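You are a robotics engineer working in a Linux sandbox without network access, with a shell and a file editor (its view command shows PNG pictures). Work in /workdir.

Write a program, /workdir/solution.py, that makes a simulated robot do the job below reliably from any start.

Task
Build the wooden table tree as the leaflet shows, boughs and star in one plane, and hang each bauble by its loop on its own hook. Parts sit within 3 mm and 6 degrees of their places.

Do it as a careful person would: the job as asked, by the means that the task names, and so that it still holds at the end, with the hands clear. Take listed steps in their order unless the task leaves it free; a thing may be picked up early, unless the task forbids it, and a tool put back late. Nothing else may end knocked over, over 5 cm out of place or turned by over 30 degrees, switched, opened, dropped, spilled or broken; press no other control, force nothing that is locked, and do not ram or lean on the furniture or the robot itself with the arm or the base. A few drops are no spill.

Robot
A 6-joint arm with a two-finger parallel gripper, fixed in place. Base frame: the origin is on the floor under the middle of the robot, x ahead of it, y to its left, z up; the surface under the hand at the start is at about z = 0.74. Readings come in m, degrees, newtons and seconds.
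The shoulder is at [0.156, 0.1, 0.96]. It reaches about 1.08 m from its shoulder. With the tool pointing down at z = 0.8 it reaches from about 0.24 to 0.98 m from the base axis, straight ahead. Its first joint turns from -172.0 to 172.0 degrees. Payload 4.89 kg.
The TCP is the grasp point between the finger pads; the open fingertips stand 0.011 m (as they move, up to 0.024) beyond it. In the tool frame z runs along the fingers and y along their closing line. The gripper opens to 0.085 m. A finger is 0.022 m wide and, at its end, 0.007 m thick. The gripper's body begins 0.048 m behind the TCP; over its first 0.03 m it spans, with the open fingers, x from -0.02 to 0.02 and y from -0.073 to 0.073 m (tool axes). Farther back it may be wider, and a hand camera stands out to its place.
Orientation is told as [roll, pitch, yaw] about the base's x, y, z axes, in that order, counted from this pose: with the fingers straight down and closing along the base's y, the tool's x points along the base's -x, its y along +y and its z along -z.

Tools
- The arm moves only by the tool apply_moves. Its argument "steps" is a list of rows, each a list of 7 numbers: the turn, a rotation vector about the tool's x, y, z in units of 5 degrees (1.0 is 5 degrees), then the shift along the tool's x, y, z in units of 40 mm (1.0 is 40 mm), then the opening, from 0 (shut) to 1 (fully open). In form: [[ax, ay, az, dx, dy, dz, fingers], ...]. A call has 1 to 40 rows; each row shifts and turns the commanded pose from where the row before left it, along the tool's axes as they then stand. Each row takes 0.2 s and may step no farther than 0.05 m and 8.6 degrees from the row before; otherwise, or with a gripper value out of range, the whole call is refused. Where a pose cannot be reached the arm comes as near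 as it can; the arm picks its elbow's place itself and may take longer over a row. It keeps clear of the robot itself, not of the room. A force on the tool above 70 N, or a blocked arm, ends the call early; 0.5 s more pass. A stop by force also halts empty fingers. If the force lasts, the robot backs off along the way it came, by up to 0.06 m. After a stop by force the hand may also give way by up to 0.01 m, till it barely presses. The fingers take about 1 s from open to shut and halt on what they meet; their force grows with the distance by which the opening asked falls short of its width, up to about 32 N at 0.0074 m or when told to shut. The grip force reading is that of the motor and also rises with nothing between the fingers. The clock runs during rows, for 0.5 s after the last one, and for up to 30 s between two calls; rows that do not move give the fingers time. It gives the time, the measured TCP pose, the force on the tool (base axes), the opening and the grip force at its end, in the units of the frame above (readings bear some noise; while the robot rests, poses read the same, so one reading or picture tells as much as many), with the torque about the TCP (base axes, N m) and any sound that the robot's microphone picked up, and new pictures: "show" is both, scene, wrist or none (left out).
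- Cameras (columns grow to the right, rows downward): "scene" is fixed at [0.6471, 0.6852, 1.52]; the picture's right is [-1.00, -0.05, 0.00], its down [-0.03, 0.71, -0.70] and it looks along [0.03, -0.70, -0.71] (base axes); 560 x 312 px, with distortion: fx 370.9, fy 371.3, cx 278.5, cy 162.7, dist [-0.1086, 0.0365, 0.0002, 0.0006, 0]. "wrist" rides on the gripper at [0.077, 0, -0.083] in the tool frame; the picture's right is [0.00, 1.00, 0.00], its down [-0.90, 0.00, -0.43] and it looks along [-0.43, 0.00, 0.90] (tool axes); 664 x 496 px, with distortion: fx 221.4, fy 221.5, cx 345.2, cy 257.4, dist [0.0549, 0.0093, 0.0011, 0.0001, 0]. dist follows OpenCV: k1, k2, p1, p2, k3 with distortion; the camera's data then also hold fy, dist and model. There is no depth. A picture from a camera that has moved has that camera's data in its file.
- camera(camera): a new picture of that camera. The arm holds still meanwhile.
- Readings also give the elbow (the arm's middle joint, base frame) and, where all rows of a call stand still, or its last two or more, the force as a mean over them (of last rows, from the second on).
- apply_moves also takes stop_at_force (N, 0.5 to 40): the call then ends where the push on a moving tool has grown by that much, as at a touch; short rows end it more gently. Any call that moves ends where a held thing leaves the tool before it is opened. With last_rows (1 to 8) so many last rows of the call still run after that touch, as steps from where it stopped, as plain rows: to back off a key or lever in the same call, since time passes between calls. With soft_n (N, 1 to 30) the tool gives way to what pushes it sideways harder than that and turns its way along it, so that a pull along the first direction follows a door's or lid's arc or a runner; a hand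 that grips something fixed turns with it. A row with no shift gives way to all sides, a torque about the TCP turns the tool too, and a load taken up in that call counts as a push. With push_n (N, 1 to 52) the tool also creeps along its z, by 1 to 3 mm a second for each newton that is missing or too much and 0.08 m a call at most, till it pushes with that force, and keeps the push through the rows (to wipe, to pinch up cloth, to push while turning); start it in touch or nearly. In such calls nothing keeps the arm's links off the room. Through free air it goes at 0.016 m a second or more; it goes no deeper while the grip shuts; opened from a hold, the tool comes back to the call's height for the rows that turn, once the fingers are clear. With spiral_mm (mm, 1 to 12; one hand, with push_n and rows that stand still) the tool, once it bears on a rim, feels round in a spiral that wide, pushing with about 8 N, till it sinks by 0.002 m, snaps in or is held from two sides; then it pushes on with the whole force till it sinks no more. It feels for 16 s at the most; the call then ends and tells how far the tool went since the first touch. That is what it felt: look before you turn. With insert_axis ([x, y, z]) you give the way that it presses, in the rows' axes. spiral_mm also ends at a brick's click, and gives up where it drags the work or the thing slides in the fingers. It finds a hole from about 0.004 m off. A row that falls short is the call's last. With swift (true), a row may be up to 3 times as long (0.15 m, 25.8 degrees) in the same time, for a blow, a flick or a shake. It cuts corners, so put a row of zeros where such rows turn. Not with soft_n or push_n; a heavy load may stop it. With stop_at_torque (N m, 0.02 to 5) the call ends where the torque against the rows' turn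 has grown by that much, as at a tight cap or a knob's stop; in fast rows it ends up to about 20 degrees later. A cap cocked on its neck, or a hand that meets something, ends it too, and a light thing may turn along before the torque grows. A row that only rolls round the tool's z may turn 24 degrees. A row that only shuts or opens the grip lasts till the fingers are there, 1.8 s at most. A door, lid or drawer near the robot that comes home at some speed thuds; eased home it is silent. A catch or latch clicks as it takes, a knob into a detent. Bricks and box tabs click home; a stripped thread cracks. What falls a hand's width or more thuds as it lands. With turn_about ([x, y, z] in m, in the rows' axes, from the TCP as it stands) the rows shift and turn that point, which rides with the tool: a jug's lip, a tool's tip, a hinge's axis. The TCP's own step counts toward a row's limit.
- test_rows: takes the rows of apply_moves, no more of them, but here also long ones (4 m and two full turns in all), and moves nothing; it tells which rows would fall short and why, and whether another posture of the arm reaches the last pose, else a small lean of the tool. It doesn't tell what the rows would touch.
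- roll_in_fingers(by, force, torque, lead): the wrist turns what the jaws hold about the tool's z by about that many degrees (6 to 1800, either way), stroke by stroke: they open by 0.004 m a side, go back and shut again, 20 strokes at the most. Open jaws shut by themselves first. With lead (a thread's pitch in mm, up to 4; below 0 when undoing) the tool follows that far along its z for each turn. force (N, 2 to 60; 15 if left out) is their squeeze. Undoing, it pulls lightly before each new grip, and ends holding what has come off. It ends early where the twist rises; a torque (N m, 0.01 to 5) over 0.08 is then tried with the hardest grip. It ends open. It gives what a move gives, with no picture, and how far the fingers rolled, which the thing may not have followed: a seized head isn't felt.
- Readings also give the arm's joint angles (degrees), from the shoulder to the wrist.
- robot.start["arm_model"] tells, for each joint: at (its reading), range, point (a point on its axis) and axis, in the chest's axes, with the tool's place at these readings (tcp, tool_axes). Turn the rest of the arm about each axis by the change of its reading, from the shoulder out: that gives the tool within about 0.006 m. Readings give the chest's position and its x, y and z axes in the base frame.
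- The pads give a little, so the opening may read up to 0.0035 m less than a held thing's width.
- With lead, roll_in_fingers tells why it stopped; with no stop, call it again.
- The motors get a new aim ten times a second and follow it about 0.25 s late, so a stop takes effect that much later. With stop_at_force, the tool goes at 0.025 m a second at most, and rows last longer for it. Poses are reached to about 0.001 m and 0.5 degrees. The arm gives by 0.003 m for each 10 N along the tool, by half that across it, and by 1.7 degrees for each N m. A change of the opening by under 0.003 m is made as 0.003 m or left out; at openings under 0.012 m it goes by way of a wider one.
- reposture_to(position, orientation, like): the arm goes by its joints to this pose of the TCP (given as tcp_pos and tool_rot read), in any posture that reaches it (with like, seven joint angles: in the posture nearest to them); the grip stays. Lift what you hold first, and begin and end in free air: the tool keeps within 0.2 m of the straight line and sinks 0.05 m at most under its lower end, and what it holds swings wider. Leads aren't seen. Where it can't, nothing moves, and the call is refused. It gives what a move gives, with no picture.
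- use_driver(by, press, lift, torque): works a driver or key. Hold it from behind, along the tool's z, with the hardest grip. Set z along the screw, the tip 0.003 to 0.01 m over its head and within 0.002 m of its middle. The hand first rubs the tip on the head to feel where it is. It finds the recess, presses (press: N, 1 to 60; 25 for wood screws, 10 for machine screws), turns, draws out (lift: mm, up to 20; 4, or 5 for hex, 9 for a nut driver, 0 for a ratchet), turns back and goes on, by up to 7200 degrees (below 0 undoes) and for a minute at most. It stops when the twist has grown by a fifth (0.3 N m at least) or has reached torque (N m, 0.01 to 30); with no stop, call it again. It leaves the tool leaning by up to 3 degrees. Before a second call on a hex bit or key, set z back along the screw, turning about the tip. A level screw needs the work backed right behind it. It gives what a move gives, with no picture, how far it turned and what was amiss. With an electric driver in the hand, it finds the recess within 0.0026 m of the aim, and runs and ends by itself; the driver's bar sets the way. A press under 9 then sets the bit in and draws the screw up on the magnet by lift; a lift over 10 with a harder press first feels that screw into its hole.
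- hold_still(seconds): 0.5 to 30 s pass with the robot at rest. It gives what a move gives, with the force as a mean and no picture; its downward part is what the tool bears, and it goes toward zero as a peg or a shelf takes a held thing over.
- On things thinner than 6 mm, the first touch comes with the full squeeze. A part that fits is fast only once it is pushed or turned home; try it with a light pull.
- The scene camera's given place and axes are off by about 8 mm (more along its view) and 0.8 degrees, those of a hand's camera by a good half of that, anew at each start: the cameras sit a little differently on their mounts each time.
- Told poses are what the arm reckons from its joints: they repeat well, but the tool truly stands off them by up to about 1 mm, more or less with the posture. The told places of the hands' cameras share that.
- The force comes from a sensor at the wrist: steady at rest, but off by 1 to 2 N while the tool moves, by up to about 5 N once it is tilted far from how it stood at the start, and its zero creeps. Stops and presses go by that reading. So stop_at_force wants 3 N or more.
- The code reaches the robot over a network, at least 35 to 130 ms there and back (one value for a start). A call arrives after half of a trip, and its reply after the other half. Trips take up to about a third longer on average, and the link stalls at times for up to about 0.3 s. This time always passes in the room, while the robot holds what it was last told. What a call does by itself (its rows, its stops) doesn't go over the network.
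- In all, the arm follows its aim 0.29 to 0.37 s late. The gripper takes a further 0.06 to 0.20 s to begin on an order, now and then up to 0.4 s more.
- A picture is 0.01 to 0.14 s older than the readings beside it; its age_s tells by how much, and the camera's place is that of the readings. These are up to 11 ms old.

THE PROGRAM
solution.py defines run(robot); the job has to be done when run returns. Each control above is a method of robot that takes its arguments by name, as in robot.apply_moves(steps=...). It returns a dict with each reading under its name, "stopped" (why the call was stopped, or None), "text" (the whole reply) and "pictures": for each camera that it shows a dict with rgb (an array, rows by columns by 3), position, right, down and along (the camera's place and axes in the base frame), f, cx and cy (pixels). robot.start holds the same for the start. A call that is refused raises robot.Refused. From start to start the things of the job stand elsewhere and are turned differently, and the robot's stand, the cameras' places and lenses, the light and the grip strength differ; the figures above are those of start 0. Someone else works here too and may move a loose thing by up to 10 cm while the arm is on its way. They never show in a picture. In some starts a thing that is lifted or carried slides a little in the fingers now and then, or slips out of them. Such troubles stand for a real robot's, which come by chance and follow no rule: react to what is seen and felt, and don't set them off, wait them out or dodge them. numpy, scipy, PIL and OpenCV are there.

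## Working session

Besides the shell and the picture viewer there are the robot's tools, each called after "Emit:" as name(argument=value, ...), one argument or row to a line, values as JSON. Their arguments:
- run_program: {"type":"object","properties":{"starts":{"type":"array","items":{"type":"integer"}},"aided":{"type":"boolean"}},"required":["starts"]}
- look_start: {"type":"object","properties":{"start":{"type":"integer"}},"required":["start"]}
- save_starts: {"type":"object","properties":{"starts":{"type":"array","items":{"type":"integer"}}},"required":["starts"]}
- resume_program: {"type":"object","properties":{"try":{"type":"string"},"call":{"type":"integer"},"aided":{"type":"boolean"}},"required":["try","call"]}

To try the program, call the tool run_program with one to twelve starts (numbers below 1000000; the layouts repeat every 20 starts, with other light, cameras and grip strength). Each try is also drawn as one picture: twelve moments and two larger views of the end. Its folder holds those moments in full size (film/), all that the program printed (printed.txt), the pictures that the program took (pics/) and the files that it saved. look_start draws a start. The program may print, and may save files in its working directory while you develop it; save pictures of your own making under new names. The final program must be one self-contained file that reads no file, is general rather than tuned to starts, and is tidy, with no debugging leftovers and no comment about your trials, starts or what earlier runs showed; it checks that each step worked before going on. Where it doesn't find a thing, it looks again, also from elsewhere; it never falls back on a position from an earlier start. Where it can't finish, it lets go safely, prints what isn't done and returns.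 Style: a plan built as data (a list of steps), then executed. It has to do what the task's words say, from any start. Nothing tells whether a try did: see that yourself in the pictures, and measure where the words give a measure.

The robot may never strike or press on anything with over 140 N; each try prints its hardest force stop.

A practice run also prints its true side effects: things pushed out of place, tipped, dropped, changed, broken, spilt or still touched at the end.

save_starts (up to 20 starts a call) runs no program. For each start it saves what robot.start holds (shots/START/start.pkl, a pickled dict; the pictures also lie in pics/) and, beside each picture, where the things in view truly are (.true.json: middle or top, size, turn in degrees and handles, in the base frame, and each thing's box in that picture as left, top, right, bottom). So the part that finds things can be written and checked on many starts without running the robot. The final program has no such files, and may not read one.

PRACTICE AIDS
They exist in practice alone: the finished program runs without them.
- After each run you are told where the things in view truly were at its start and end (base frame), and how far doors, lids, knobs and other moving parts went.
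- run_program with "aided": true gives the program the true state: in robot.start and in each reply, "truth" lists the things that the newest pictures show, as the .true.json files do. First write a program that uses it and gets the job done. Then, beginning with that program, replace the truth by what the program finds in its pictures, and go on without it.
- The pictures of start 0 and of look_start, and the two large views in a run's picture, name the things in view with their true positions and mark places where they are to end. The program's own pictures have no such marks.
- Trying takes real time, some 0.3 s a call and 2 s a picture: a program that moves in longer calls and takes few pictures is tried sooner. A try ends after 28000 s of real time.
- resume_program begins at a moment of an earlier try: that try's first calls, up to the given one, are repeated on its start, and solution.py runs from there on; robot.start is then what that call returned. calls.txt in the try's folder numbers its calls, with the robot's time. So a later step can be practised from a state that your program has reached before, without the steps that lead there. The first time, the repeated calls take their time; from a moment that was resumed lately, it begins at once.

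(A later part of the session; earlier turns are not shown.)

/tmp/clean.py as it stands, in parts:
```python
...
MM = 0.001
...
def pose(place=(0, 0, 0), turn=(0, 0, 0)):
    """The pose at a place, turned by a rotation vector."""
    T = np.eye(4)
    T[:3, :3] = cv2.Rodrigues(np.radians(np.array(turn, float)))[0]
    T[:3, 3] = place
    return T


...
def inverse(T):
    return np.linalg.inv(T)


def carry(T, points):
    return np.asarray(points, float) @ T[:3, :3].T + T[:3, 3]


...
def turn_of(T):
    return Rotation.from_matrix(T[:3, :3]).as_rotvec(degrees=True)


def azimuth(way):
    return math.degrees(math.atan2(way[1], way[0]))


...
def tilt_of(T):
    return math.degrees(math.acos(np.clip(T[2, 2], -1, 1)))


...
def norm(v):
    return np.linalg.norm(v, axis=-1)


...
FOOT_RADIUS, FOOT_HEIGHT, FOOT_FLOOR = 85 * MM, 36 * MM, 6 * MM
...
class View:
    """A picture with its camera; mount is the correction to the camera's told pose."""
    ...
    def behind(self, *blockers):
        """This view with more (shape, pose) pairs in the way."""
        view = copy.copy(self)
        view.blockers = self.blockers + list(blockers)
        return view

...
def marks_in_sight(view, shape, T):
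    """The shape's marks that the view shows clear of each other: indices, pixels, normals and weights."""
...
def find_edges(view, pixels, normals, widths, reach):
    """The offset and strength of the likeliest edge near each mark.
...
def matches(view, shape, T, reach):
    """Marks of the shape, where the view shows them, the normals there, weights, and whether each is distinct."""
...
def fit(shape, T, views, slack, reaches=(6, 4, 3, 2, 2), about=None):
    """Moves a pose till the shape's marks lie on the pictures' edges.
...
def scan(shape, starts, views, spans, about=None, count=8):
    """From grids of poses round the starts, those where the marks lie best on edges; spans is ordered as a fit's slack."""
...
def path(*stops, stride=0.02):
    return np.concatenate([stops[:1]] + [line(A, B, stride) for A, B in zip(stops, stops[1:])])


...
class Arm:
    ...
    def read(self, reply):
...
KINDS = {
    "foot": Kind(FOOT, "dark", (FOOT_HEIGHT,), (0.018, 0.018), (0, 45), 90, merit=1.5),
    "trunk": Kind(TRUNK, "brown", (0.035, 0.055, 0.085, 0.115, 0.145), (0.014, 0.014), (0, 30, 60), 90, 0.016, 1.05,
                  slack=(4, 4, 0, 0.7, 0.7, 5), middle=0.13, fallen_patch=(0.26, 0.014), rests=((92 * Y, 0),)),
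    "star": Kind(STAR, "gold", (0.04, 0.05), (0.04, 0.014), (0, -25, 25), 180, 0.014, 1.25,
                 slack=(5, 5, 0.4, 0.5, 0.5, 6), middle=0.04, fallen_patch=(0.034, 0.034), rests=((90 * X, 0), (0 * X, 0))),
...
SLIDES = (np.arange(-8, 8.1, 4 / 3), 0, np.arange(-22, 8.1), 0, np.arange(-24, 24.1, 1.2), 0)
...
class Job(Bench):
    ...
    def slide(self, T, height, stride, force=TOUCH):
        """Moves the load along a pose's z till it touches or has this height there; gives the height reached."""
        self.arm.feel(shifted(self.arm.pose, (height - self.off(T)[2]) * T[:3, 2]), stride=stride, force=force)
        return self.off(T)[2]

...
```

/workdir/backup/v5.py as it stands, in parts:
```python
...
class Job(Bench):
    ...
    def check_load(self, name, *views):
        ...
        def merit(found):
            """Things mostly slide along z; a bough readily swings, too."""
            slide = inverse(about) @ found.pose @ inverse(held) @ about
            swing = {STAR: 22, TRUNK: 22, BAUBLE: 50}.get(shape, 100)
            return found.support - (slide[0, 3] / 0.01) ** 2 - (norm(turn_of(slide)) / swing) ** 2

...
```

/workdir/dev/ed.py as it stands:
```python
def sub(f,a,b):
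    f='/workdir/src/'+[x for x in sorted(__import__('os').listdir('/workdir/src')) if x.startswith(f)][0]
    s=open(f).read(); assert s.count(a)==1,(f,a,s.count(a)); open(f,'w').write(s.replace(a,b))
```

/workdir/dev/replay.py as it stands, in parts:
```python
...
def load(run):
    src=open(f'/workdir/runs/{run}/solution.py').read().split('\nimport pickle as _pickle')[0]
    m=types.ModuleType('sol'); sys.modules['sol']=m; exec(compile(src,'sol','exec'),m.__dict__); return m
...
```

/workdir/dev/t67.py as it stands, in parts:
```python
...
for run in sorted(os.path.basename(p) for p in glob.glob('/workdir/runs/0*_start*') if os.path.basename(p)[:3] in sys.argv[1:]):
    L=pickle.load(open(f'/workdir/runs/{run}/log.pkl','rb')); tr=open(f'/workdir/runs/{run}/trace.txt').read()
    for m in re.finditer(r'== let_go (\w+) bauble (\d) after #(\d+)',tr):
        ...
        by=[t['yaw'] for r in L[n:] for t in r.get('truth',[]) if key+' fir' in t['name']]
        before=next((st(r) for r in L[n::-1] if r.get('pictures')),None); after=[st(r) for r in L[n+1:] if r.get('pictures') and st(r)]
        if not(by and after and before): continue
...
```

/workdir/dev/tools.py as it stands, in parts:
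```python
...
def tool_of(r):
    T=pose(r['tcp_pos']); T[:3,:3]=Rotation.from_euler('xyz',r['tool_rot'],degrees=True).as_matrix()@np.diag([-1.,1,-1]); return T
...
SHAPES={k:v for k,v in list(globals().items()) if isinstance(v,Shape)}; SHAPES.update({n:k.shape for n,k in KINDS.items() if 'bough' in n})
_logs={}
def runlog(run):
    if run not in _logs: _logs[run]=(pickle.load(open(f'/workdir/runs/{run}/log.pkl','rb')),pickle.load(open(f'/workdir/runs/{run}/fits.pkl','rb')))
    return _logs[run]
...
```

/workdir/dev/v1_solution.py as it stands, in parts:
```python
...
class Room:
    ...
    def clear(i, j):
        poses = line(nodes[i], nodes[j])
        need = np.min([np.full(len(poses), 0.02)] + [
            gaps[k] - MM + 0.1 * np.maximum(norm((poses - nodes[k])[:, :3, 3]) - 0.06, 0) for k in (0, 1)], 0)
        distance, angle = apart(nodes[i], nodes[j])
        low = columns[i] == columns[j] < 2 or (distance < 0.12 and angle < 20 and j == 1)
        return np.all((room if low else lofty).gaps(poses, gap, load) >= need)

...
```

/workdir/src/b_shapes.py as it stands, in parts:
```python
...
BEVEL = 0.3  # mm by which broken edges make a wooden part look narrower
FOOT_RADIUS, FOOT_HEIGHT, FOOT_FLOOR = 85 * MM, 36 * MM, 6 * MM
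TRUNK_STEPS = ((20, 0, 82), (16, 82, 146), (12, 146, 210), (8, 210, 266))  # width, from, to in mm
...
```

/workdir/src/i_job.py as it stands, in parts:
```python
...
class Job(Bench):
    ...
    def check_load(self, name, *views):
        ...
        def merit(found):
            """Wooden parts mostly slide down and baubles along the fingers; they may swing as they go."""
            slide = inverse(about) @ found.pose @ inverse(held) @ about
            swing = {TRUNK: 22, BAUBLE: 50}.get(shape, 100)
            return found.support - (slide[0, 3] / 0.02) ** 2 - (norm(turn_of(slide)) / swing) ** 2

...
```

```bash
cd /workdir && cat > dev/ph.py <<'EOF'
import sys,re,pickle
# phase of a trace with the truth of a part: ph.py RUN "seat star" key
run,ph,key=sys.argv[1:4]; tr=open(f'/workdir/runs/{run}/trace.txt').read().split('\n'); L=pickle.load(open(f'/workdir/runs/{run}/log.pkl','rb')); on=False
for l in tr:
    if l.startswith('== '): on=l.startswith('== '+ph)
    if on:
        m=re.match(r'    #(\d+)',l); ex=''
        if m:
            l=re.sub(r"stopped in row (\d+).*",r"STOP\1",l).replace("'stop_at_force': ",'f').replace("'show': 'wrist'",'pic'); r=L[int(m[1])]
            if r.get('pictures'): ex=' | '+' '.join(f"{[round(x*1000) for x in t['centre']]} y{t['yaw']:.0f} t{t['tilt']}" for t in r.get('truth',[]) if any(k in t['name'] for k in key.split(',')))
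        print(l[:150]+ex)
EOF
python3 dev/ph.py 036_start153 "seat star" star,stepped; python3 dev/ph.py 036_start154 "seat short" short,stepped
```

```text
== seat star after #95
  way seat star cost 0.05 lean 0 grip [-0.61  0.   56.75] att [  0.   0. 180.] 0.0s
    #96 t=288.2 34r {pic} [ 260.1 -460.1 1097.8] F[-0.8, 0.5, -0.2] gap 0.014    | [273, -504, 879] y-162 t0 [261, -461, 1074] y17 t0
    #97 t=290.1 5r {pic} [ 287.3 -546.7 1096.8] F[-0.8, 0.8, -0.4] gap 0.014    | [273, -504, 879] y-162 t0 [288, -547, 1073] y17 t0
  fit51 STAR v2 sup 0.55 moved [-0.25  0.72 -0.04] [ 0.57 -0.41 -1.19] -> [-0.08  0.72 56.79] yaw -178.80 up [ 0.14 -0.57]
  fit52 STAR v2 sup 0.91 moved [-2.3   0.53 -0.68] [-0.48  2.41  0.07] -> [ 0.65  0.53 63.42] yaw 179.94 up [-2.68  0.48]
  load SLID [-0.95  0.53 -6.68] [-0.48  2.41  0.07]
  fit53 TRUNK v2 sup 0.78 moved [-0.23 -0.49  0.03] [ 0.01 -0.01  0.01] -> [ 273.73 -502.34  744.83] yaw -162.47 up [0.04 0.01]
  way seat star cost 0.05 lean 3 grip [-2.32 -1.06 63.37] att [  0.   0. 180.] 0.0s
    #98 t=292.2 3r  [ 271.6 -503.3 1104.9] F[-0.2, 0.5, 0.0] gap 0.014   
    #99 t=294.0 5r {f3.5} [ 271.7 -503.8 1082.2] F[-0.1, 0.5, 0.4] gap 0.014   
    #100 t=295.3 3r {pic} [ 271.7 -503.8 1082.3] F[-0.3, 0.7, 0.3] gap 0.014    | [273, -504, 879] y-162 t0 [273, -504, 1059] y17 t3
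  fit54 STAR v1 sup 0.85 moved [0.16 0.11 0.13] [-0.05  0.2   0.2 ] -> [ 0.49  0.65 63.3 ] yaw 179.74 up [-2.88  0.54]
  fit55 STAR v1 sup 0.96 moved [1.52 0.21 1.36] [ 0.11 -2.33  0.15] -> [ 1.55  0.76 63.04] yaw 179.77 up [-3.95  0.37]
  load  [-0.91  0.22  0.34] [0.12 1.27 0.18]
    #101 t=296.8 2r  [ 272.1 -504.7 1076.7] F[-0.4, 0.5, 0.2] gap 0.014   
    #102 t=299.1 10r {f5.0} [ 271.9 -504.7 1072.6] F[0.0, 0.5, 1.0] gap 0.014 STOP8
    #103 t=301.6 9r  [ 271.1 -504.2 1072.3] F[-0.8, 0.9, 4.7] gap 0.014   
    #104 t=303.0 6r {f5.0} [ 271.2 -504.6 1072.4] F[-0.8, 1.0, 0.9] gap 0.014 STOP4
    #105 t=304.1 2r  [ 271.2 -503.  1076.4] F[-0.5, 0.5, -0.2] gap 0.014   
    #106 t=305.2 2r  [ 270.1 -503.5 1076.3] F[-0.2, 0.0, -0.1] gap 0.014   
    #107 t=307.4 9r {f5.0} [ 270.  -504.1 1072.4] F[0.3, 0.7, 0.7] gap 0.014 STOP8
    #108 t=309.9 9r  [ 270.2 -503.9 1070.2] F[-0.5, 0.8, 0.0] gap 0.014   
    #109 t=311.4 4r {f5.0} [ 270.2 -504.1 1066. ] F[-0.2, 0.8, 0.0] gap 0.014   
    #110 t=312.7 3r {f5.0} [ 270.3 -504.3 1061.7] F[-0.3, 0.7, -1.7] gap 0.014 STOP3
    #111 t=314.0 3r {pic} [ 270.3 -504.3 1062.8] F[-0.4, 0.9, -1.7] gap 0.014    | [274, -503, 881] y-162 t0 [272, -504, 1039] y17 t4
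  fit56 STAR v1 sup 0.89 moved [-0.16 -0.33 -0.16] [-0.13 -0.08  0.1 ] -> [ 1.72  0.43 63.19] yaw 179.67 up [-3.86  0.49]
  fit57 STAR v1 sup 0.87 moved [-3.04 -0.25 -1.54] [-0.19  3.61  0.6 ] -> [-0.7   0.48 61.78] yaw 179.21 up [-0.36  0.59]
  load  [-0.16 -0.33 -0.16] [-0.13 -0.08  0.1 ]
    #112 t=316.9 9r  [ 270.4 -503.7 1060.9] F[-0.4, -0.1, 0.6] gap 0.014   
    #113 t=318.1 2r {f5.0} [ 270.1 -504.1 1060.6] F[-0.5, -0.2, 0.3] gap 0.014 STOP2
    #114 t=319.4 3r {pic} [ 270.1 -504.1 1060.6] F[-0.4, 0.1, -0.3] gap 0.014    | [274, -503, 879] y-163 t0 [272, -504, 1037] y17 t4
  fit58 STAR v1 sup 0.91 moved [0.24 0.39 0.2 ] [ 0.03  0.09 -0.25] -> [ 1.47  0.82 63.01] yaw 179.93 up [-3.96  0.46]
  load  [0.24 0.39 0.2 ] [ 0.03  0.09 -0.25]
    #115 t=322.0 9r  [ 269.6 -503.9 1060.1] F[-0.9, 0.3, 2.8] gap 0.014   
    #116 t=323.3 2r {f7.5} [ 269.3 -504.  1059.6] F[-0.6, 0.4, 1.1] gap 0.014 STOP2
    #117 t=324.6 3r {pic} [ 270.5 -504.2 1059.6] F[-0.5, 0.2, 0.2] gap 0.014    | [274, -503, 879] y-163 t0 [273, -504, 1036] y17 t4
  fit59 STAR v1 sup 0.85 moved [-0.08 -0.2   0.03] [ 0.1  -0.15  0.19] -> [ 1.54  0.62 62.97] yaw 179.73 up [-3.81  0.36]
  fit60 STAR v1 sup 0.86 moved [ 0.4  -0.5  -0.31] [-0.23 -0.15  0.15] -> [ 2.35  0.31 62.25] yaw 179.78 up [-3.8   0.68]
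  load  [-0.08 -0.2   0.03] [ 0.1  -0.15  0.19]
    #118 t=327.6 9r  [ 270.5 -503.3 1058.8] F[-1.1, 0.0, 2.3] gap 0.014   
    #119 t=328.5 1r {f10.0} [ 270.2 -503.6 1058.3] F[-1.2, 0.0, 8.1] gap 0.014   
    #120 t=329.8 3r {pic} [ 270.2 -503.7 1057.7] F[-1.4, 0.0, 6.5] gap 0.014    | [274, -503, 879] y-162 t0 [272, -503, 1034] y18 t4
  fit61 STAR v1 sup 0.91 moved [ 0.09 -0.28  0.28] [-0.42 -0.12 -0.08] -> [ 1.43  0.34 62.7 ] yaw 179.81 up [-3.69  0.78]
  load  [ 0.09 -0.28  0.28] [-0.42 -0.12 -0.08]
    #121 t=332.4 9r  [ 270.4 -504.3 1055.4] F[-0.6, 0.1, 7.2] gap 0.014   
    #122 t=334.5 7r {f17.5} [ 270.8 -504.5 1050. ] F[-0.8, -0.5, 11.6] gap 0.014   
    #123 t=335.8 3r {pic} [ 270.9 -504.4 1049.9] F[-0.8, -0.4, 11.9] gap 0.014    | [273, -504, 879] y-163 t0 [272, -504, 1026] y17 t2
  fit62 STAR v1 sup 0.77 moved [0.24 0.22 0.12] [-0.02  0.17  0.79] -> [ 1.18  0.56 62.59] yaw 179.02 up [-3.86  0.81]
  fit63 STAR v1 sup 0.79 moved [0.15 0.15 0.03] [-0.14 -0.36  0.63] -> [ 1.22  0.49 61.68] yaw 179.18 up [-3.33  0.92]
  load  [0.24 0.22 0.12] [-0.02  0.17  0.79]
== seat short bough after #79
  way seat short bough cost 0.05 lean 30 grip [20.39 -0.   29.42] att [0. 0. 0.] 0.0s
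    #80 t=257.9 19r {pic} [ 634.4 -225.1 1071.4] F[0.3, -1.0, -0.3] gap 0.0239    | [586, -226, 879] y-111 t0 [627, -244, 1058] y-112 t1
    #81 t=259.7 5r {pic} [ 552.2 -189.9 1071.3] F[0.8, -1.1, -0.1] gap 0.0239    | [586, -226, 879] y-111 t0 [545, -209, 1058] y-112 t0
  fit41 short bough v2 sup 0.77 moved [-0.38  0.56  0.05] [-0.7   0.04  0.43] -> [-3.43 -0.56 35.81] yaw -0.49 up [-28.44  -0.7 ]
  fit42 short bough v2 sup 0.86 moved [-1.14  0.64 -0.59] [-0.33  0.06  0.34] -> [-5.26 -0.64 37.56] yaw -0.38 up [-27.37  -0.33]
  load  [-2.84  0.64 -0.56] [-0.33  1.26  0.34]
  fit43 TRUNK v2 sup 0.88 moved [0.08 0.31 0.16] [-0.01 -0.02  0.07] -> [ 585.4  -225.42  746.32] yaw 67.79 up [-0.03 -0.05]
  way seat short bough cost 0.05 lean 29 grip [22.56 -0.95 30.48] att [0. 0. 0.] 0.0s
    #82 t=262.4 3r  [ 594.4 -204.6 1073.1] F[-0.7, -0.5, -0.3] gap 0.0239   
    #83 t=264.1 5r {f3.5} [ 594.4 -204.7 1050.8] F[0.1, -1.0, -0.2] gap 0.0239   
    #84 t=265.4 3r {pic} [ 594.4 -204.7 1050.9] F[-0.1, -1.3, -0.2] gap 0.0239    | [586, -226, 879] y-111 t0 [587, -224, 1037] y-112 t1
  fit44 short bough v1 sup 0.83 moved [ 0.01 -0.22 -0.25] [-0.19  0.02 -0.25] -> [-5.13 -0.42 37.77] yaw -0.09 up [-27.35  -0.52]
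  fit45 short bough v1 sup 0.82 moved [-1.56 -0.07 -0.1 ] [0.07 2.12 0.32] -> [-4.76 -0.57 37.45] yaw -0.74 up [-27.62  -0.28]
  load  [ 0.01 -0.22 -0.25] [-0.19  0.02 -0.25]
    #85 t=267.1 2r  [ 594.4 -205.1 1045.3] F[0.0, -1.0, -0.1] gap 0.0239   
    #86 t=269.1 9r {f5.0} [ 594.7 -205.2 1042.7] F[0.0, -0.8, 1.4] gap 0.0239 STOP7
    #87 t=271.6 9r  [ 594.4 -204.8 1042.6] F[-0.3, -0.6, 4.3] gap 0.0239   
    #88 t=273.1 7r {f5.0} [ 595.1 -205.4 1042.7] F[-0.1, -0.8, 1.5] gap 0.0239 STOP5
    #89 t=274.1 2r  [ 592.6 -205.1 1045. ] F[0.3, -0.7, -0.6] gap 0.0239   
    #90 t=275.2 2r  [ 594.  -205.2 1046.9] F[0.4, -0.8, -0.3] gap 0.0239   
    #91 t=277.3 10r {f5.0} [ 594.  -205.4 1042.3] F[0.4, -0.8, 1.1] gap 0.0239 STOP7
    #92 t=279.8 9r  [ 593.9 -205.5 1042.2] F[0.3, -0.9, 4.5] gap 0.0239   
    #93 t=281.2 7r {f5.0} [ 594.4 -206.1 1042.4] F[0.4, -0.4, 1.5] gap 0.0239 STOP4
    #94 t=282.3 2r  [ 595.5 -205.3 1045.4] F[0.4, -0.4, -0.2] gap 0.0239   
    #95 t=284.3 9r {f5.0} [ 595.4 -205.7 1042.5] F[0.2, -0.5, 1.0] gap 0.0239 STOP7
    #96 t=286.8 9r  [ 595.6 -205.  1042.5] F[0.6, -0.8, 5.4] gap 0.0239   
    #97 t=288.3 7r {f5.0} [ 595.5 -205.  1042.7] F[0.1, -0.4, 1.0] gap 0.0239 STOP5
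    #98 t=289.4 2r  [ 593.5 -203.7 1045.5] F[0.5, -0.9, -0.4] gap 0.0239   
    #99 t=291.2 9r {f5.0} [ 594.1 -204.  1042.5] F[0.1, -0.3, 0.9] gap 0.0239 STOP6
    #100 t=293.7 9r  [ 593.  -204.  1042.5] F[0.6, -0.6, 4.5] gap 0.0239   
    #101 t=295.1 7r {f5.0} [ 593.2 -203.3 1042.6] F[0.2, -0.8, 1.5] gap 0.0239 STOP4
    #102 t=296.2 2r {f3.5} [ 593.2 -203.2 1050.2] F[0.7, -0.7, -0.4] gap 0.0239   
    #103 t=297.5 3r {pic} [ 593.3 -203.2 1050.3] F[0.6, -0.8, -0.2] gap 0.0239    | [586, -226, 879] y-111 t0 [586, -222, 1037] y-112 t1
  fit46 short bough v1 sup 0.80 moved [-0.09  0.01  0.2 ] [-0.03  0.02 -0.15] -> [-5.31 -0.43 37.64] yaw 0.07 up [-27.34  -0.55]
  fit47 short bough v1 sup 0.86 moved [ 0.18  0.17 -0.19] [0.06 0.67 0.19] -> [-3.57 -0.58 35.97] yaw -0.30 up [-28.86  -0.46]
  load  [-0.09  0.01  0.2 ] [-0.03  0.02 -0.15]
    #104 t=299.1 2r  [ 594.1 -207.4 1046.4] F[0.6, -0.5, 0.0] gap 0.0239   
    #105 t=301.8 10r {f5.0} [ 594.1 -207.4 1034.9] F[-0.2, -1.0, 0.5] gap 0.0239   
    #106 t=304.7 11r {f5.0} [ 594.3 -207.8  992. ] F[-0.1, -1.2, 4.0] gap 0.0239   
    #107 t=306.9 8r {f7.5} [ 594.7 -207.7  986.4] F[0.0, -0.6, 10.2] gap 0.0239   
    #108 t=308.2 3r {pic} [ 594.8 -207.7  986.4] F[0.4, -0.5, 10.2] gap 0.0239    | [587, -226, 879] y-112 t0 [587, -227, 973] y-112 t1
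  fit48 short bough v1 sup 0.78 moved [ 0.1  -0.02 -0.18] [-0.06  0.21  0.1 ] -> [-5.13 -0.41 37.75] yaw -0.04 up [-27.15  -0.61]
  fit49 short bough v1 sup 0.88 moved [0.95 0.21 0.51] [-0.07 -0.39  0.4 ] -> [-3.26 -0.64 35.92] yaw -0.39 up [-28.72  -0.61]
  load  [2.62 0.21 0.54] [-0.07 -1.59  0.39]
```

```bash
cd /workdir && cat > dev/t69.py <<'EOF'
exec(open('/workdir/dev/tools.py').read())
# dataset of first two in-hand checks with no true slide; reference = pose at the grasp
MID={'trunk':.133,'star':.0364}
runs=sorted(os.path.basename(p) for p in glob.glob('/workdir/runs/0*_start*') if os.path.basename(p)[:3] in('027','034','035','036'))
C=collections.defaultdict(list)
for run in runs:
    L,F=runlog(run); seen=set(); cnt=collections.Counter(); ref={}
    for i,f in enumerate(F):
        if not f['shape'] or f['shape'] in('BAUBLE','BALL') or not f['views']: continue
        n,cam,bl=f['views'][-1]
        if norm(cam[:3,3])>.2 or n in seen: continue
        seen.add(n); tool=tool_of(L[n]); name={'TRUNK':'trunk','STAR':'star'}.get(f['shape'],f['shape']); key={'trunk':'stepped'}.get(name,name.split()[0])
        tr=[t for t in L[n]['truth'] if key in t['name']]; cnt[name]+=1
        if cnt[name]==1: ref[name]=f['T']
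        if not tr or cnt[name]>2: continue
        tr=tr[0]; W=tool@ref[name]; e=(carry(W,MID.get(name,.017)*Z)-tr['centre'])*1000
        if norm(e)>2.6 or abs(e[2])>1.7 or abs(tilt_of(W)-tr['tilt'])>1.4: continue
        V=[({k:v for k,v in L[m]['pictures']['wrist'].items()},tool_of(L[m]),L[m]['finger_gap'],cam,bl) for m,cam,bl in f['views']]
        C[name].append(dict(run=run,n=n,k=cnt[name],tool=tool,ref=ref[name],V=V,e=e))
    _logs.clear()
for name in C: pickle.dump(C[name],open(f'/tmp/ih_{name.split()[0]}.pkl','wb')); print(name,len(C[name]))
EOF
rm -f /tmp/star.pkl; python3 dev/t69.py
cat > dev/t70.py <<'EOF'
exec(open('/workdir/dev/tools.py').read())
def cases(key):
    for c in pickle.load(open(f'/tmp/ih_{key}.pkl','rb')):
        V=[]
        for pic,tool,gap,cam,bl in c['V']:
            v=View(pic,None,tool,gap); v.camera=cam; V.append(v.behind(*[(SHAPES[s],P) for s,P in bl if s]))
        yield c,V
NAMES={'trunk':'trunk','star':'star','long':'long bough','medium':'medium bough','short':'short bough'}
def err(ref,T):
    D=inverse(ref)@T; s=np.sign(ref[0,0]) if abs(ref[0,0])>abs(ref[0,1]) else 1
    if abs(ref[1,0])>.7: return np.array([D[1,3]*1000*np.sign(ref[0,1]),D[2,3]*1000,-turn_of(D)[0]*np.sign(ref[0,1])])
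    return np.array([D[0,3]*1000*s,D[2,3]*1000,turn_of(D)[1]*s])
if __name__=='__main__':
  for key,name in NAMES.items():
    R=collections.defaultdict(list); sh=KINDS[name].shape
    for c,V in cases(key):
        about=pose(carry(c['ref'],KINDS[name].middle*Z*(key!='trunk')),azimuth(c['tool'][2,[2,0]])*Y)
        a=fit(sh,c['ref'],V,(2,2,.7,2,.7,2) if key=='trunk' else (.5,2,.4,2,.5,2)); b=fit(sh,c['ref'],V,(1.5,2,3,2,3,2),(4,3,2,2),about)
        R[round((180-tilt_of(c['tool']))/12)*12].append(np.r_[a.support,err(c['ref'],a.pose),b.support,err(c['ref'],b.pose)])
    for l,r in sorted(R.items()): print(name,'lean',l,len(r),'\n   med',np.median(r,0),'\n   std',np.std(r,0))
EOF
python3 dev/t70.py
```

```text
trunk 86
long bough 80
medium bough 85
short bough 87
star 84
trunk lean 48 86 
   med [ 0.79 -0.6   0.29  0.13  0.78 -0.75  0.21  0.4 ] 
   std [0.05 0.81 0.46 0.43 0.05 0.64 0.45 0.43]
star lean 24 84 
   med [ 0.77  0.04 -0.1  -0.    0.81 -0.18 -0.26 -0.13] 
   std [0.07 0.32 0.23 0.2  0.06 0.79 0.5  0.44]
long bough lean 24 21 
   med [ 0.79  0.12 -0.13 -0.15  0.77  0.18 -0.33 -0.22] 
   std [0.09 0.52 0.22 0.24 0.09 0.66 0.34 0.26]
long bough lean 36 59 
   med [ 0.77 -0.03 -0.1  -0.18  0.78 -0.03 -0.19 -0.23] 
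   std [0.04 0.46 0.25 0.14 0.04 0.53 0.38 0.16]
medium bough lean 24 5 
   med [ 0.82 -0.17 -0.02 -0.17  0.83 -0.38 -0.07 -0.12] 
   std [0.03 0.33 0.11 0.27 0.03 0.73 0.21 0.21]
medium bough lean 36 80 
   med [ 0.79 -0.12 -0.07 -0.21  0.8  -0.1  -0.15 -0.24] 
   std [0.06 0.35 0.23 0.17 0.07 0.6  0.37 0.28]
short bough lean 24 35 
   med [ 0.81 -0.01 -0.14 -0.16  0.83  0.04 -0.23 -0.33] 
   std [0.05 0.33 0.25 0.25 0.05 0.9  0.32 0.53]
short bough lean 36 52 
   med [ 0.82 -0.02 -0.07 -0.22  0.82  0.12 -0.13 -0.38] 
   std [0.05 0.34 0.37 0.21 0.05 0.73 0.45 0.37]
```

```bash
cd /workdir && cat > dev/t71.py <<'EOF'
exec(open('/workdir/dev/t70.py').read().split("if __name__")[0])
part=int(sys.argv[1]); rng=np.random.default_rng(part); out=[]
def feats(sh,T,V):
    F=[]
    for v in V:
        m=matches(v,sh,T,2)
        if m:
            idx,px,nr,w=marks_in_sight(v,sh,T); off,st=find_edges(v,px,nr,sh.radii[idx]*v.focal[0]/norm(carry(T,sh.points[idx])-v.eye),2)
            F.append(np.c_[np.abs(off),st,m[4],w])
    return np.concatenate(F).astype(np.float32) if F else np.zeros((0,4))
for key,name in NAMES.items():
    if key not in sys.argv[2:]: continue
    sh=KINDS[name].shape
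    for j,(c,V) in enumerate(cases(key)):
        if j//2%2!=part: continue
        plumb=azimuth(c['tool'][2,[2,0]]); mid=KINDS[name].middle*Z*(key!='trunk')
        for mode in ('none','slid'):
            held=c['ref']
            if mode=='slid':
                A=pose(carry(held,mid),plumb*Y); d=rng.uniform(2,19 if key=='trunk' else 13)
                turn=rng.choice([-1,1])*min(d*rng.uniform(0,.25 if key=='trunk' else 1.5),22)
                held=A@inverse(pose((rng.normal()*.6*MM,0,-d*MM),turn*Y))@inverse(A)@held
            about=pose(carry(held,mid),plumb*Y)
            fs=[fit(sh,held,V,(2,2,.7,2,.7,2) if key=='trunk' else (.5,2,.4,2,.5,2))]+[fit(sh,T,V,(1.5,2,3,2,3,2),(4,3,2,2),about) for T in scan(sh,[held],V,SLIDES,about,16)]
            cs=[]
            for f in fs:
                s=inverse(about)@f.pose@inverse(held)@about
                cs.append(dict(sup=f.support,err=err(c['ref'],f.pose),x=s[0,3]*1000,z=s[2,3]*1000,turn=norm(turn_of(s)),F=feats(sh,f.pose,V)))
            out.append(dict(key=key,run=c['run'],n=c['n'],k=c['k'],mode=mode,cands=cs))
pickle.dump(out,open(f'/tmp/cand{part}.pkl','wb'))
EOF
(OMP_NUM_THREADS=1 python3 dev/t71.py 0 star short medium long trunk & OMP_NUM_THREADS=1 python3 dev/t71.py 1 star short medium long trunk; wait) 2>&1 | tail; ls -la /tmp/cand*.pkl
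```

```text
-rw-r--r-- 1 agent agent 28902126 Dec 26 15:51 /tmp/cand0.pkl
-rw-r--r-- 1 agent agent 28321905 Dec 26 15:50 /tmp/cand1.pkl
-rw-r--r-- 1 agent agent 73470195 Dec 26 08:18 /tmp/cands0.pkl
-rw-r--r-- 1 agent agent 75664744 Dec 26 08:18 /tmp/cands1.pkl
```

```bash
cd /workdir && rm -f /tmp/cands0.pkl /tmp/cands1.pkl; cat > dev/t72.py <<'EOF'
import pickle,numpy as np,collections,itertools
np.set_printoptions(precision=2,suppress=True,linewidth=180)
D=pickle.load(open('/tmp/cand0.pkl','rb'))+pickle.load(open('/tmp/cand1.pkl','rb'))
for d in D:
    for c in d['cands']:
        F=c['F']; off,st,w,w0=F.T if len(F) else np.ones((4,1))
        c['soft']=np.average((st>5)*np.exp(-.5*(off/.6)**2),weights=w)
        c['softs']=np.average(st/(st+8)*np.exp(-.5*(off/.6)**2),weights=w)
        c['W']=w.sum()
def bad(c): return max(abs(c['err'][0])/1.8,abs(c['err'][1])/2.5,abs(c['err'][2])/2)
def ev(score,xs,sw,hy,zup=1000,ev_=0,show=False):
    n=collections.Counter()
    for d in D:
        cs=d['cands']; tk=d['key']=='trunk'; Wm=np.mean([c['W'] for c in cs])
        m=[((c[score]-.4)*c['W']/Wm if ev_ else c[score])-(c['x']/(20 if tk else xs))**2-(c['turn']/(22 if tk else sw))**2-(max(c['z'],0)/zup)**2+(hy if i==0 else 0) for i,c in enumerate(cs)]
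        k=0 if cs[0]['sup']>=.9 else int(np.argmax(m)); b=bad(cs[k])
        if b>1:
            n[d['mode'],'t' if tk else 's' if d['key']=='star' else 'b']+=1
            if b>2: n[d['mode'],'gross']+=1
            if show:
                f=lambda i:f"[{i} sup {cs[i]['sup']:.2f} {cs[i][score]:.2f} W{cs[i]['W']:.0f} err {cs[i]['err'].round(1)} x {cs[i]['x']:.1f} z {cs[i]['z']:.0f} turn {cs[i]['turn']:.0f}]"
                good=[i for i in np.argsort(m)[::-1] if bad(cs[i])<=1]
                print(d['key'],d['run'],d['n'],d['mode'],f(k),f(good[0]) if good else '-')
    return ' '.join(f"{m}:"+'/'.join(str(n[m,k]) for k in('t','b','s','gross')) for m in('none','slid'))
if __name__=='__main__':
  print(len(D))
  for score in('sup','soft','softs'):
    for e in (0,1):
      for xs,hy in ((20,.05),(10,.05),(6,.05),(4,.05),(6,.1),(4,.1)):
        print(score,e,xs,hy,ev(score,xs,100,hy,1000,e))
EOF
python3 dev/t72.py
```

```text
844
sup 0 20 0.05 none:4/3/3/0 slid:6/26/6/4
sup 0 10 0.05 none:4/0/1/0 slid:6/25/7/5
sup 0 6 0.05 none:4/0/0/0 slid:6/35/12/23
sup 0 4 0.05 none:4/0/1/1 slid:6/55/24/52
sup 0 6 0.1 none:2/0/0/0 slid:6/34/12/22
sup 0 4 0.1 none:2/0/0/0 slid:6/59/25/58
sup 1 20 0.05 none:4/3/6/3 slid:6/25/12/12
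sup 1 10 0.05 none:4/1/4/3 slid:6/23/10/10
sup 1 6 0.05 none:4/0/1/1 slid:6/33/14/24
sup 1 4 0.05 none:4/0/1/1 slid:6/54/23/53
sup 1 6 0.1 none:2/0/0/0 slid:6/35/15/26
sup 1 4 0.1 none:2/0/0/0 slid:6/57/24/55
soft 0 20 0.05 none:2/2/4/1 slid:5/27/7/5
soft 0 10 0.05 none:2/0/1/0 slid:5/26/8/7
soft 0 6 0.05 none:2/0/0/0 slid:5/40/14/27
soft 0 4 0.05 none:2/0/0/0 slid:5/61/25/57
soft 0 6 0.1 none:2/0/0/0 slid:5/41/14/27
soft 0 4 0.1 none:2/0/0/0 slid:5/70/28/67
soft 1 20 0.05 none:2/2/6/3 slid:5/22/11/11
soft 1 10 0.05 none:2/1/1/0 slid:5/22/9/10
soft 1 6 0.05 none:2/0/0/0 slid:5/38/13/28
soft 1 4 0.05 none:2/0/0/0 slid:5/58/25/56
soft 1 6 0.1 none:2/0/0/0 slid:5/40/14/31
soft 1 4 0.1 none:2/0/0/0 slid:5/63/27/63
softs 0 20 0.05 none:2/2/3/0 slid:5/22/6/3
softs 0 10 0.05 none:2/0/1/0 slid:5/22/8/8
softs 0 6 0.05 none:2/0/0/0 slid:5/37/14/28
softs 0 4 0.05 none:2/0/0/0 slid:5/65/27/66
softs 0 6 0.1 none:2/0/0/0 slid:5/41/18/33
softs 0 4 0.1 none:2/0/0/0 slid:5/70/30/73
softs 1 20 0.05 none:2/2/3/0 slid:5/20/9/7
softs 1 10 0.05 none:2/0/1/0 slid:5/19/9/8
softs 1 6 0.05 none:2/0/0/0 slid:5/38/14/31
softs 1 4 0.05 none:2/0/0/0 slid:5/60/27/63
softs 1 6 0.1 none:2/0/0/0 slid:6/43/18/37
softs 1 4 0.1 none:2/0/0/0 slid:6/65/29/70
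```

```bash
cd /workdir && python3 - <<'EOF'
exec(open('dev/t72.py').read().split("if __name__")[0])
print(ev('sup',10,100,.05,show=True))
EOF
```

```text
trunk 034_start121 22 slid [1 sup 0.82 0.82 W38 err [-2.1 -0.8  1.1] x 3.1 z -7 turn 2] -
trunk 035_start139 22 none [4 sup 0.80 0.80 W39 err [-0.5  2.6  0.8] x 0.5 z 3 turn 1] [2 sup 0.77 0.77 W39 err [-1.1  1.6 -0.3] x 1.1 z 2 turn 0]
star 027_start84 102 slid [1 sup 0.82 0.82 W37 err [2.  0.7 0.7] x -2.3 z -5 turn 1] -
star 034_start130 99 slid [1 sup 0.71 0.71 W77 err [3.2 3.6 1.4] x -2.8 z -8 turn 7] -
star 034_start130 102 slid [6 sup 0.80 0.80 W53 err [-12.2  -9.4  21.7] x -1.1 z -22 turn 17] -
long 034_start130 42 slid [0 sup 0.61 0.61 W51 err [-0.7  2.9  1.7] x 0.9 z 0 turn 1] [1 sup 0.56 0.56 W50 err [ 0.6  1.4 -0.3] x 0.2 z -1 turn 3]
long 035_start138 38 slid [8 sup 0.54 0.54 W85 err [-3.9 -1.1 -1.7] x 2.6 z -10 turn 10] [1 sup 0.46 0.46 W102 err [0.5 1.5 1.6] x -2.9 z -8 turn 13]
medium 027_start82 60 slid [5 sup 0.71 0.71 W80 err [ 1.3 -2.2 -2.2] x -0.5 z -7 turn 3] -
medium 035_start132 57 slid [2 sup 0.65 0.65 W80 err [-0.1 -1.9 -2.1] x 0.4 z -5 turn 2] [1 sup 0.64 0.64 W81 err [ 0.2  0.2 -0.9] x -0.2 z -3 turn 1]
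medium 035_start137 61 slid [3 sup 0.82 0.82 W40 err [ 1.2 -4.9 -4. ] x -1.0 z -15 turn 1] [1 sup 0.81 0.81 W45 err [ 0.2 -0.5 -0.6] x -0.9 z -11 turn 4]
medium 035_start143 58 slid [4 sup 0.75 0.75 W80 err [ 0.3 -2.9 -2.6] x 0.3 z -10 turn 7] [1 sup 0.68 0.68 W91 err [-0.5  1.3  0.8] x 0.1 z -6 turn 4]
medium 036_start145 57 slid [5 sup 0.76 0.76 W80 err [ 0.8 -4.  -3. ] x -0.2 z -9 turn 8] [1 sup 0.68 0.68 W90 err [0.  1.1 1. ] x -0.6 z -4 turn 4]
medium 036_start154 62 slid [2 sup 0.74 0.74 W80 err [-0.3 -3.8 -3.1] x 0.7 z -7 turn 4] [0 sup 0.50 0.50 W91 err [-0.7  1.8  1. ] x -0.2 z -2 turn 1]
short 027_start80 79 slid [1 sup 0.83 0.83 W96 err [ 1.9 -0.4 -0.7] x -2.3 z -11 turn 7] -
short 027_start80 82 slid [1 sup 0.86 0.86 W48 err [ 1.8 -0.4 -0.8] x -1.9 z -6 turn 1] -
short 035_start141 80 slid [5 sup 0.75 0.75 W96 err [-2.3 -0.5  1.3] x 0.9 z -8 turn 12] -
short 036_start147 78 slid [1 sup 0.81 0.81 W94 err [-1.9 -0.3  0.4] x 2.4 z -11 turn 2] -
short 036_start154 81 slid [2 sup 0.85 0.85 W95 err [-3.  -0.6  1.3] x -0.1 z -11 turn 15] -
trunk 027_start83 19 slid [2 sup 0.82 0.82 W78 err [-2.5 -0.6  1.1] x 2.6 z -10 turn 1] [3 sup 0.67 0.67 W77 err [ 0.8 -0.1 -1.3] x -0.8 z -9 turn 1]
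trunk 027_start83 22 none [0 sup 0.77 0.77 W39 err [-2.1 -0.2  0.1] x 2.1 z -0 turn 0] [8 sup 0.76 0.76 W39 err [-1.7  0.5  0.9] x 1.7 z 0 turn 1]
trunk 027_start83 22 slid [2 sup 0.83 0.83 W39 err [-2.   0.   0.5] x 2.0 z -11 turn 0] -
trunk 027_start85 22 none [5 sup 0.81 0.81 W39 err [-2.3 -0.2  1.1] x 2.3 z -0 turn 1] [0 sup 0.74 0.74 W38 err [-1.3  0.3 -0.5] x 1.3 z 0 turn 1]
trunk 027_start85 22 slid [6 sup 0.80 0.80 W39 err [-2.3 -0.2  1. ] x 2.3 z -6 turn 1] [2 sup 0.72 0.72 W38 err [-1.1  0.7 -0.1] x 1.0 z -5 turn 0]
trunk 034_start126 22 slid [6 sup 0.80 0.80 W39 err [-2.2 -0.   1.2] x 2.4 z -7 turn 1] [2 sup 0.74 0.74 W38 err [-1.2  0.8  0.5] x 1.4 z -6 turn 0]
trunk 035_start136 22 none [9 sup 0.79 0.79 W39 err [-1.9 -2.2  1.8] x 1.9 z -2 turn 2] [0 sup 0.72 0.72 W39 err [ 0.  -0.6  1.1] x -0.0 z -1 turn 1]
trunk 036_start148 22 slid [12 sup 0.82 0.82 W38 err [-2.4 -0.1  0.8] x 1.9 z -4 turn 1] -
star 027_start81 99 slid [2 sup 0.75 0.75 W76 err [2.6 1.1 0.3] x -3.1 z -9 turn 2] -
star 027_start81 102 none [2 sup 0.84 0.84 W38 err [2.  0.4 0. ] x -2.0 z 0 turn 1] [0 sup 0.72 0.72 W38 err [ 0.5 -0.3  0.2] x -0.7 z -0 turn 1]
star 027_start81 102 slid [1 sup 0.83 0.83 W38 err [2.2 0.6 0.1] x -2.6 z -6 turn 3] -
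star 034_start122 97 slid [5 sup 0.65 0.65 W59 err [-14.  -13.2  17.6] x -0.2 z -23 turn 26] [1 sup 0.71 0.71 W77 err [1.1 0.6 0.4] x -3.5 z -8 turn 9]
star 035_start136 99 slid [1 sup 0.80 0.80 W42 err [-2.1 -0.7 -0.2] x -1.0 z -11 turn 11] -
long 034_start127 41 slid [8 sup 0.60 0.60 W95 err [-1.5  3.   2.1] x 0.2 z -5 turn 5] [3 sup 0.51 0.51 W82 err [ 0.4 -0.7 -1.8] x -0.5 z -9 turn 1]
long 034_start130 39 slid [2 sup 0.63 0.63 W100 err [-0.6  3.6  1.4] x 0.4 z -0 turn 2] -
medium 034_start131 58 slid [9 sup 0.48 0.48 W91 err [ 3.8  0.6 -8.5] x -2.1 z -3 turn 7] -
medium 035_start135 57 slid [3 sup 0.73 0.73 W81 err [ 1.7 -4.2 -3.5] x -0.9 z -11 turn 2] [1 sup 0.71 0.71 W91 err [ 0.5 -0.3 -0.4] x -0.6 z -7 turn 5]
medium 036_start147 62 slid [8 sup 0.81 0.81 W39 err [ 1.4 -3.8 -3.2] x -0.9 z -9 turn 6] [1 sup 0.78 0.78 W40 err [ 0.2 -0.2  0. ] x -0.7 z -6 turn 3]
medium 036_start154 65 slid [4 sup 0.82 0.82 W40 err [-0.  -3.5 -3. ] x 0.4 z -14 turn 6] [1 sup 0.74 0.74 W40 err [-0.5 -0.1 -0.6] x 0.2 z -11 turn 8]
medium 036_start163 59 slid [3 sup 0.71 0.71 W80 err [-0.1 -3.8 -3.1] x -2.1 z -15 turn 13] [1 sup 0.64 0.64 W92 err [-1.1  1.4  1.2] x -2.4 z -10 turn 17]
short 034_start130 80 slid [2 sup 0.81 0.81 W98 err [ 1.8 -0.1 -0.5] x -4.6 z -11 turn 13] [7 sup 0.81 0.81 W98 err [ 1.7 -0.2 -0.4] x -4.5 z -11 turn 13]
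short 035_start141 83 slid [0 sup 0.68 0.68 W50 err [-0.2  4.2  4.7] x 0.1 z -0 turn 1] [3 sup 0.73 0.73 W48 err [-1.8 -0.4  1.1] x 2.7 z -5 turn 4]
short 036_start150 82 slid [2 sup 0.67 0.67 W49 err [0.3 2.4 2.5] x -1.6 z -9 turn 10] -
short 036_start152 92 slid [1 sup 0.85 0.85 W48 err [-2.  -0.7  0.8] x 2.1 z -11 turn 1] -
short 036_start154 84 slid [5 sup 0.82 0.82 W45 err [ 0.3 -2.2 -3.4] x -0.9 z -13 turn 2] [6 sup 0.75 0.75 W47 err [-0.6 -0.2 -0.3] x -0.9 z -11 turn 5]
none:4/0/1/0 slid:6/25/7/5
```

```bash
cd /workdir && python3 - <<'EOF'
exec(open('dev/ed.py').read())
sub('i_',"(slide[0, 3] / 0.02) ** 2","(slide[0, 3] / 0.01) ** 2")
sub('b_',"FOOT_RADIUS, FOOT_HEIGHT, FOOT_FLOOR = 85 * MM, 36 * MM, 6 * MM","FOOT_HEIGHT, FOOT_FLOOR = 36 * MM, 6 * MM")
EOF
python3 dev/ph.py 036_start146 "let_go blue bauble 1" blue; python3 dev/ph.py 036_start146 "seek blue" blue; grep -B3 -A2 "~~" runs/036_start149/trace.txt runs/036_start153/trace.txt | cut -c20-200; python3 dev/ph.py 036_start145 "seat medium" medium,stepped
```

```text
== let_go blue bauble 1 after #169
    #170 t=521.9 2r  [564.2 -84.3 949.6] F[-0.1, -1.1, 2.1] gap 0.042   
    #171 t=524.3 8r {pic} [ 532.4  -81.7 1001.1] F[0.5, -1.1, 1.6] gap 0.042    | [568, -85, 938] y-179 t0 [425, -235, 785] y-144 t0
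  fit130 BAUBLE v1 sup 0.49 moved [-0.2   0.16 -1.8 ] [2.87 0.36 1.13] -> [567.89 -85.16 928.05] yaw -176.37 up [-0.63  3.34]
== seek blue bauble 1 after #171
    #172 t=528.1 15r {pic} [ 556.8  -65.8 1096.3] F[-0.2, -2.9, 1.8] gap 0.042    | [568, -85, 938] y-179 t0 [425, -235, 785] y-144 t0
    #173 t=531.5 13r {pic} [ 541.2  -81.  1038.3] F[0.1, -1.9, 2.4] gap 0.042    | [568, -85, 938] y-179 t0 [425, -235, 785] y-144 t0
    #174 t=534.3 10r {pic} [ 548.5 -101.5 1039. ] F[0.3, 1.4, 0.5] gap 0.042    | [568, -85, 938] y-179 t0 [425, -235, 785] y-144 t0
  fit131 BAUBLE v3 sup 0.71 moved [ 0.29  0.03 -1.38] [-0.11 -0.52  1.03] -> [567.39 -85.02 928.48] yaw 178.51 up [0.41 0.37]
  way hang blue bauble 2 cost 0.46 lean 30 grip [ 4.89 -0.   18.03] att [  0.    12.56 179.56] 0.1s
race.txt-== survey  after #0
race.txt:~~ tight #1 [('joints', -18, -22)] 14
race.txt-    #1 t=1.2 2r  [ 322.   307.  1149.7] F[0.3, -0.3, 0.4] gap 0.0505   
race.txt:~~ tight #2 [('joints', -21, -21)] 73
race.txt-    #2 t=4.6 13r {'show': 'wrist'} [ 528.    40.9 1150.3] F[-0.6, 0.2, -0.2] gap 0.0505   
race.txt-  find FOOT [ 634.79 -117.15  732.79] yaw 26.55 up [0. 0.] 0.2s

race.txt-  fit37 short bough v1 sup 0.81 moved [ 0.83 -0.32 -0.09] [ 0.   0.  -0.1] -> [ 424.57 -467.91  739.7 ] yaw 77.62 up [0. 0.]
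race.txt-  fit38 short bough v3 sup 0.84 moved [-0.19 -0.13 -0.21] [ 0.    0.   -0.01] -> [ 424.17 -468.88  739.57] yaw 77.71 up [0. 0.]
race.txt-    #75 t=229.3 2r  [ 426.9 -456.1  769.9] F[-0.3, 0.9, -0.1] gap 0.0241   
race.txt:~~ tight #76 [('long bough', 17, -1)] 12
race.txt-    #76 t=231.2 6r  [ 426.9 -456.   819.8] F[-0.8, 0.6, -0.9] gap 0.0241   
race.txt-== seat short bough after #76
== seat medium bough after #55
  way seat medium bough cost 0.00 lean 35 grip [29.91  0.   28.74] att [0. 0. 0.] 0.0s
    #56 t=183.7 14r {pic} [ 340.  -419.5 1069.9] F[0.8, 2.3, 0.5] gap 0.0241    | [330, -472, 879] y-133 t0 [360, -439, 1057] y-44 t0
    #57 t=185.6 5r {pic} [ 276.9 -484.9 1071.1] F[0.4, 2.8, 1.0] gap 0.0241    | [330, -472, 879] y-133 t0 [297, -505, 1058] y-44 t0
  fit28 medium bough v2 sup 0.70 moved [0.11 0.97 0.03] [-0.03  0.29  0.02] -> [-7.94 -0.97 40.61] yaw -0.02 up [-32.63  -0.03]
  fit29 medium bough v2 sup 0.77 moved [0.9  1.   4.78] [0.18 2.94 0.02] -> [-5.01 -1.   43.55] yaw -0.04 up [-35.33   0.18]
  load SLID [ 0.82  1.   -4.05] [ 0.18 -3.06  0.03]
  fit30 TRUNK v2 sup 0.87 moved [-0.85 -0.45  0.01] [-0.08  0.04  0.35] -> [ 329.47 -473.97  746.09] yaw 136.09 up [0.14 0.11]
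  way seat medium bough cost 0.00 lean 38 grip [30.8  -0.92 31.2 ] att [0. 0. 0.] 0.0s
    #58 t=188.5 3r  [ 308.5 -451.4 1073.6] F[0.2, 2.4, 1.2] gap 0.0241   
    #59 t=192.5 16r {f3.5} [ 308.  -452.6  996. ] F[0.3, 2.3, 1.7] gap 0.0241   
    #60 t=193.8 3r {pic} [ 308.  -452.5  996.3] F[0.5, 2.1, 1.5] gap 0.0241    | [330, -472, 879] y-133 t0 [329, -472, 985] y-44 t3
  fit31 medium bough v1 sup 0.75 moved [ 0.11 -0.25  0.07] [-0.37  0.03  0.07] -> [-4.97 -0.75 43.43] yaw -0.12 up [-35.3   -0.19]
  fit32 medium bough v1 sup 0.82 moved [-0.5  -0.18  4.27] [-0.2   2.96  0.03] -> [-4.3  -0.81 43.93] yaw -0.08 up [-35.83  -0.03]
  load  [ 0.32 -0.2  -0.74] [-0.2  -0.64  0.04]
    #61 t=195.8 2r  [ 308.  -451.3  990.2] F[0.6, 2.7, 1.1] gap 0.0241   
    #62 t=198.3 9r {f5.0} [ 308.2 -451.3  980.3] F[0.5, 2.2, 1.4] gap 0.0241   
    #63 t=199.8 14r {f5.0} [ 308.1 -451.6  972.7] F[0.5, 2.5, -1.6] gap 0.0241 STOP4
    #64 t=201.2 3r {pic} [ 308.  -451.7  973.4] F[0.2, 2.6, -1.1] gap 0.0241    | [329, -472, 880] y-134 t0 [329, -472, 963] y-44 t3
  fit33 medium bough v1 sup 0.81 moved [ 0.03 -0.36  0.22] [ 0.02 -0.02  0.2 ] -> [-4.42 -0.44 43.74] yaw -0.34 up [-35.85  -0.01]
  fit34 medium bough v1 sup 0.84 moved [ 1.62 -0.48  0.63] [-0.43 -0.21  0.23] -> [-7.72 -0.33 40.82] yaw -0.37 up [-33.12  -0.46]
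  load  [ 0.03 -0.36  0.22] [ 0.02 -0.02  0.2 ]
    #65 t=204.6 9r  [ 307.8 -451.1  971.8] F[0.6, 3.3, 1.0] gap 0.0241   
    #66 t=205.7 12r {f5.0} [ 307.9 -451.1  971.6] F[0.8, 3.5, 1.7] gap 0.0241 STOP3
    #67 t=207.0 3r {pic} [ 307.9 -451.1  971.6] F[0.6, 3.2, 1.0] gap 0.0241    | [329, -472, 879] y-134 t0 [329, -471, 961] y-44 t4
  fit35 medium bough v1 sup 0.82 moved [0.21 0.18 0.01] [-0.05  0.15  0.04] -> [-4.26 -0.62 43.61] yaw -0.39 up [-35.73  -0.06]
  fit36 medium bough v1 sup 0.85 moved [0.78 0.3  0.1 ] [ 0.08 -0.22 -0.03] -> [-7.21 -0.74 40.74] yaw -0.28 up [-33.15   0.07]
  load  [0.21 0.18 0.01] [-0.05  0.15  0.04]
    #68 t=210.4 9r  [ 308.2 -451.3  971. ] F[0.7, 3.3, 3.7] gap 0.0241   
    #69 t=211.6 11r {f7.5} [ 308.  -451.1  969.3] F[-0.2, 3.4, -0.9] gap 0.0241 STOP3
    #70 t=213.0 3r {pic} [ 307.9 -451.5  969.9] F[0.4, 3.1, -1.2] gap 0.0241    | [329, -472, 880] y-134 t0 [329, -472, 959] y-44 t3
  fit37 medium bough v1 sup 0.79 moved [-0.01 -0.06  0.02] [ 0.14 -0.07 -0.09] -> [-4.29 -0.57 43.6 ] yaw -0.28 up [-35.78   0.08]
  fit38 medium bough v1 sup 0.87 moved [ 1.51 -0.25  0.  ] [-0.64 -0.55 -0.03] -> [-7.41 -0.38 41.06] yaw -0.34 up [-33.3   -0.69]
  load SLID [-0.88 -0.24  3.95] [-0.62  3.05 -0.01]
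    #71 t=216.4 9r  [ 309.5 -452.1  970.2] F[0.5, 2.3, 0.4] gap 0.0241   
    #72 t=219.5 12r {f10.0} [ 309.1 -452.1  926.1] F[0.9, 3.6, 5.2] gap 0.0241   
    #73 t=222.3 8r {f12.5} [ 308.9 -452.2  921.2] F[0.4, 2.8, 3.4] gap 0.0241 STOP8
    #74 t=223.7 3r {pic} [ 308.9 -452.3  921.4] F[1.4, 3.1, 2.7] gap 0.0241    | [329, -472, 879] y-134 t0 [329, -472, 909] y-44 t1
  fit39 medium bough v1 sup 0.90 moved [0.08 0.24 0.06] [ 0.36  0.17 -0.06] -> [-7.38 -0.62 40.97] yaw -0.26 up [-33.16  -0.33]
  fit40 medium bough v1 sup 0.88 moved [0.07 0.21 0.15] [ 0.31  0.25 -0.04] -> [-7.44 -0.59 40.91] yaw -0.29 up [-33.09  -0.39]
  load  [0.08 0.24 0.06] [ 0.36  0.17 -0.06]
```

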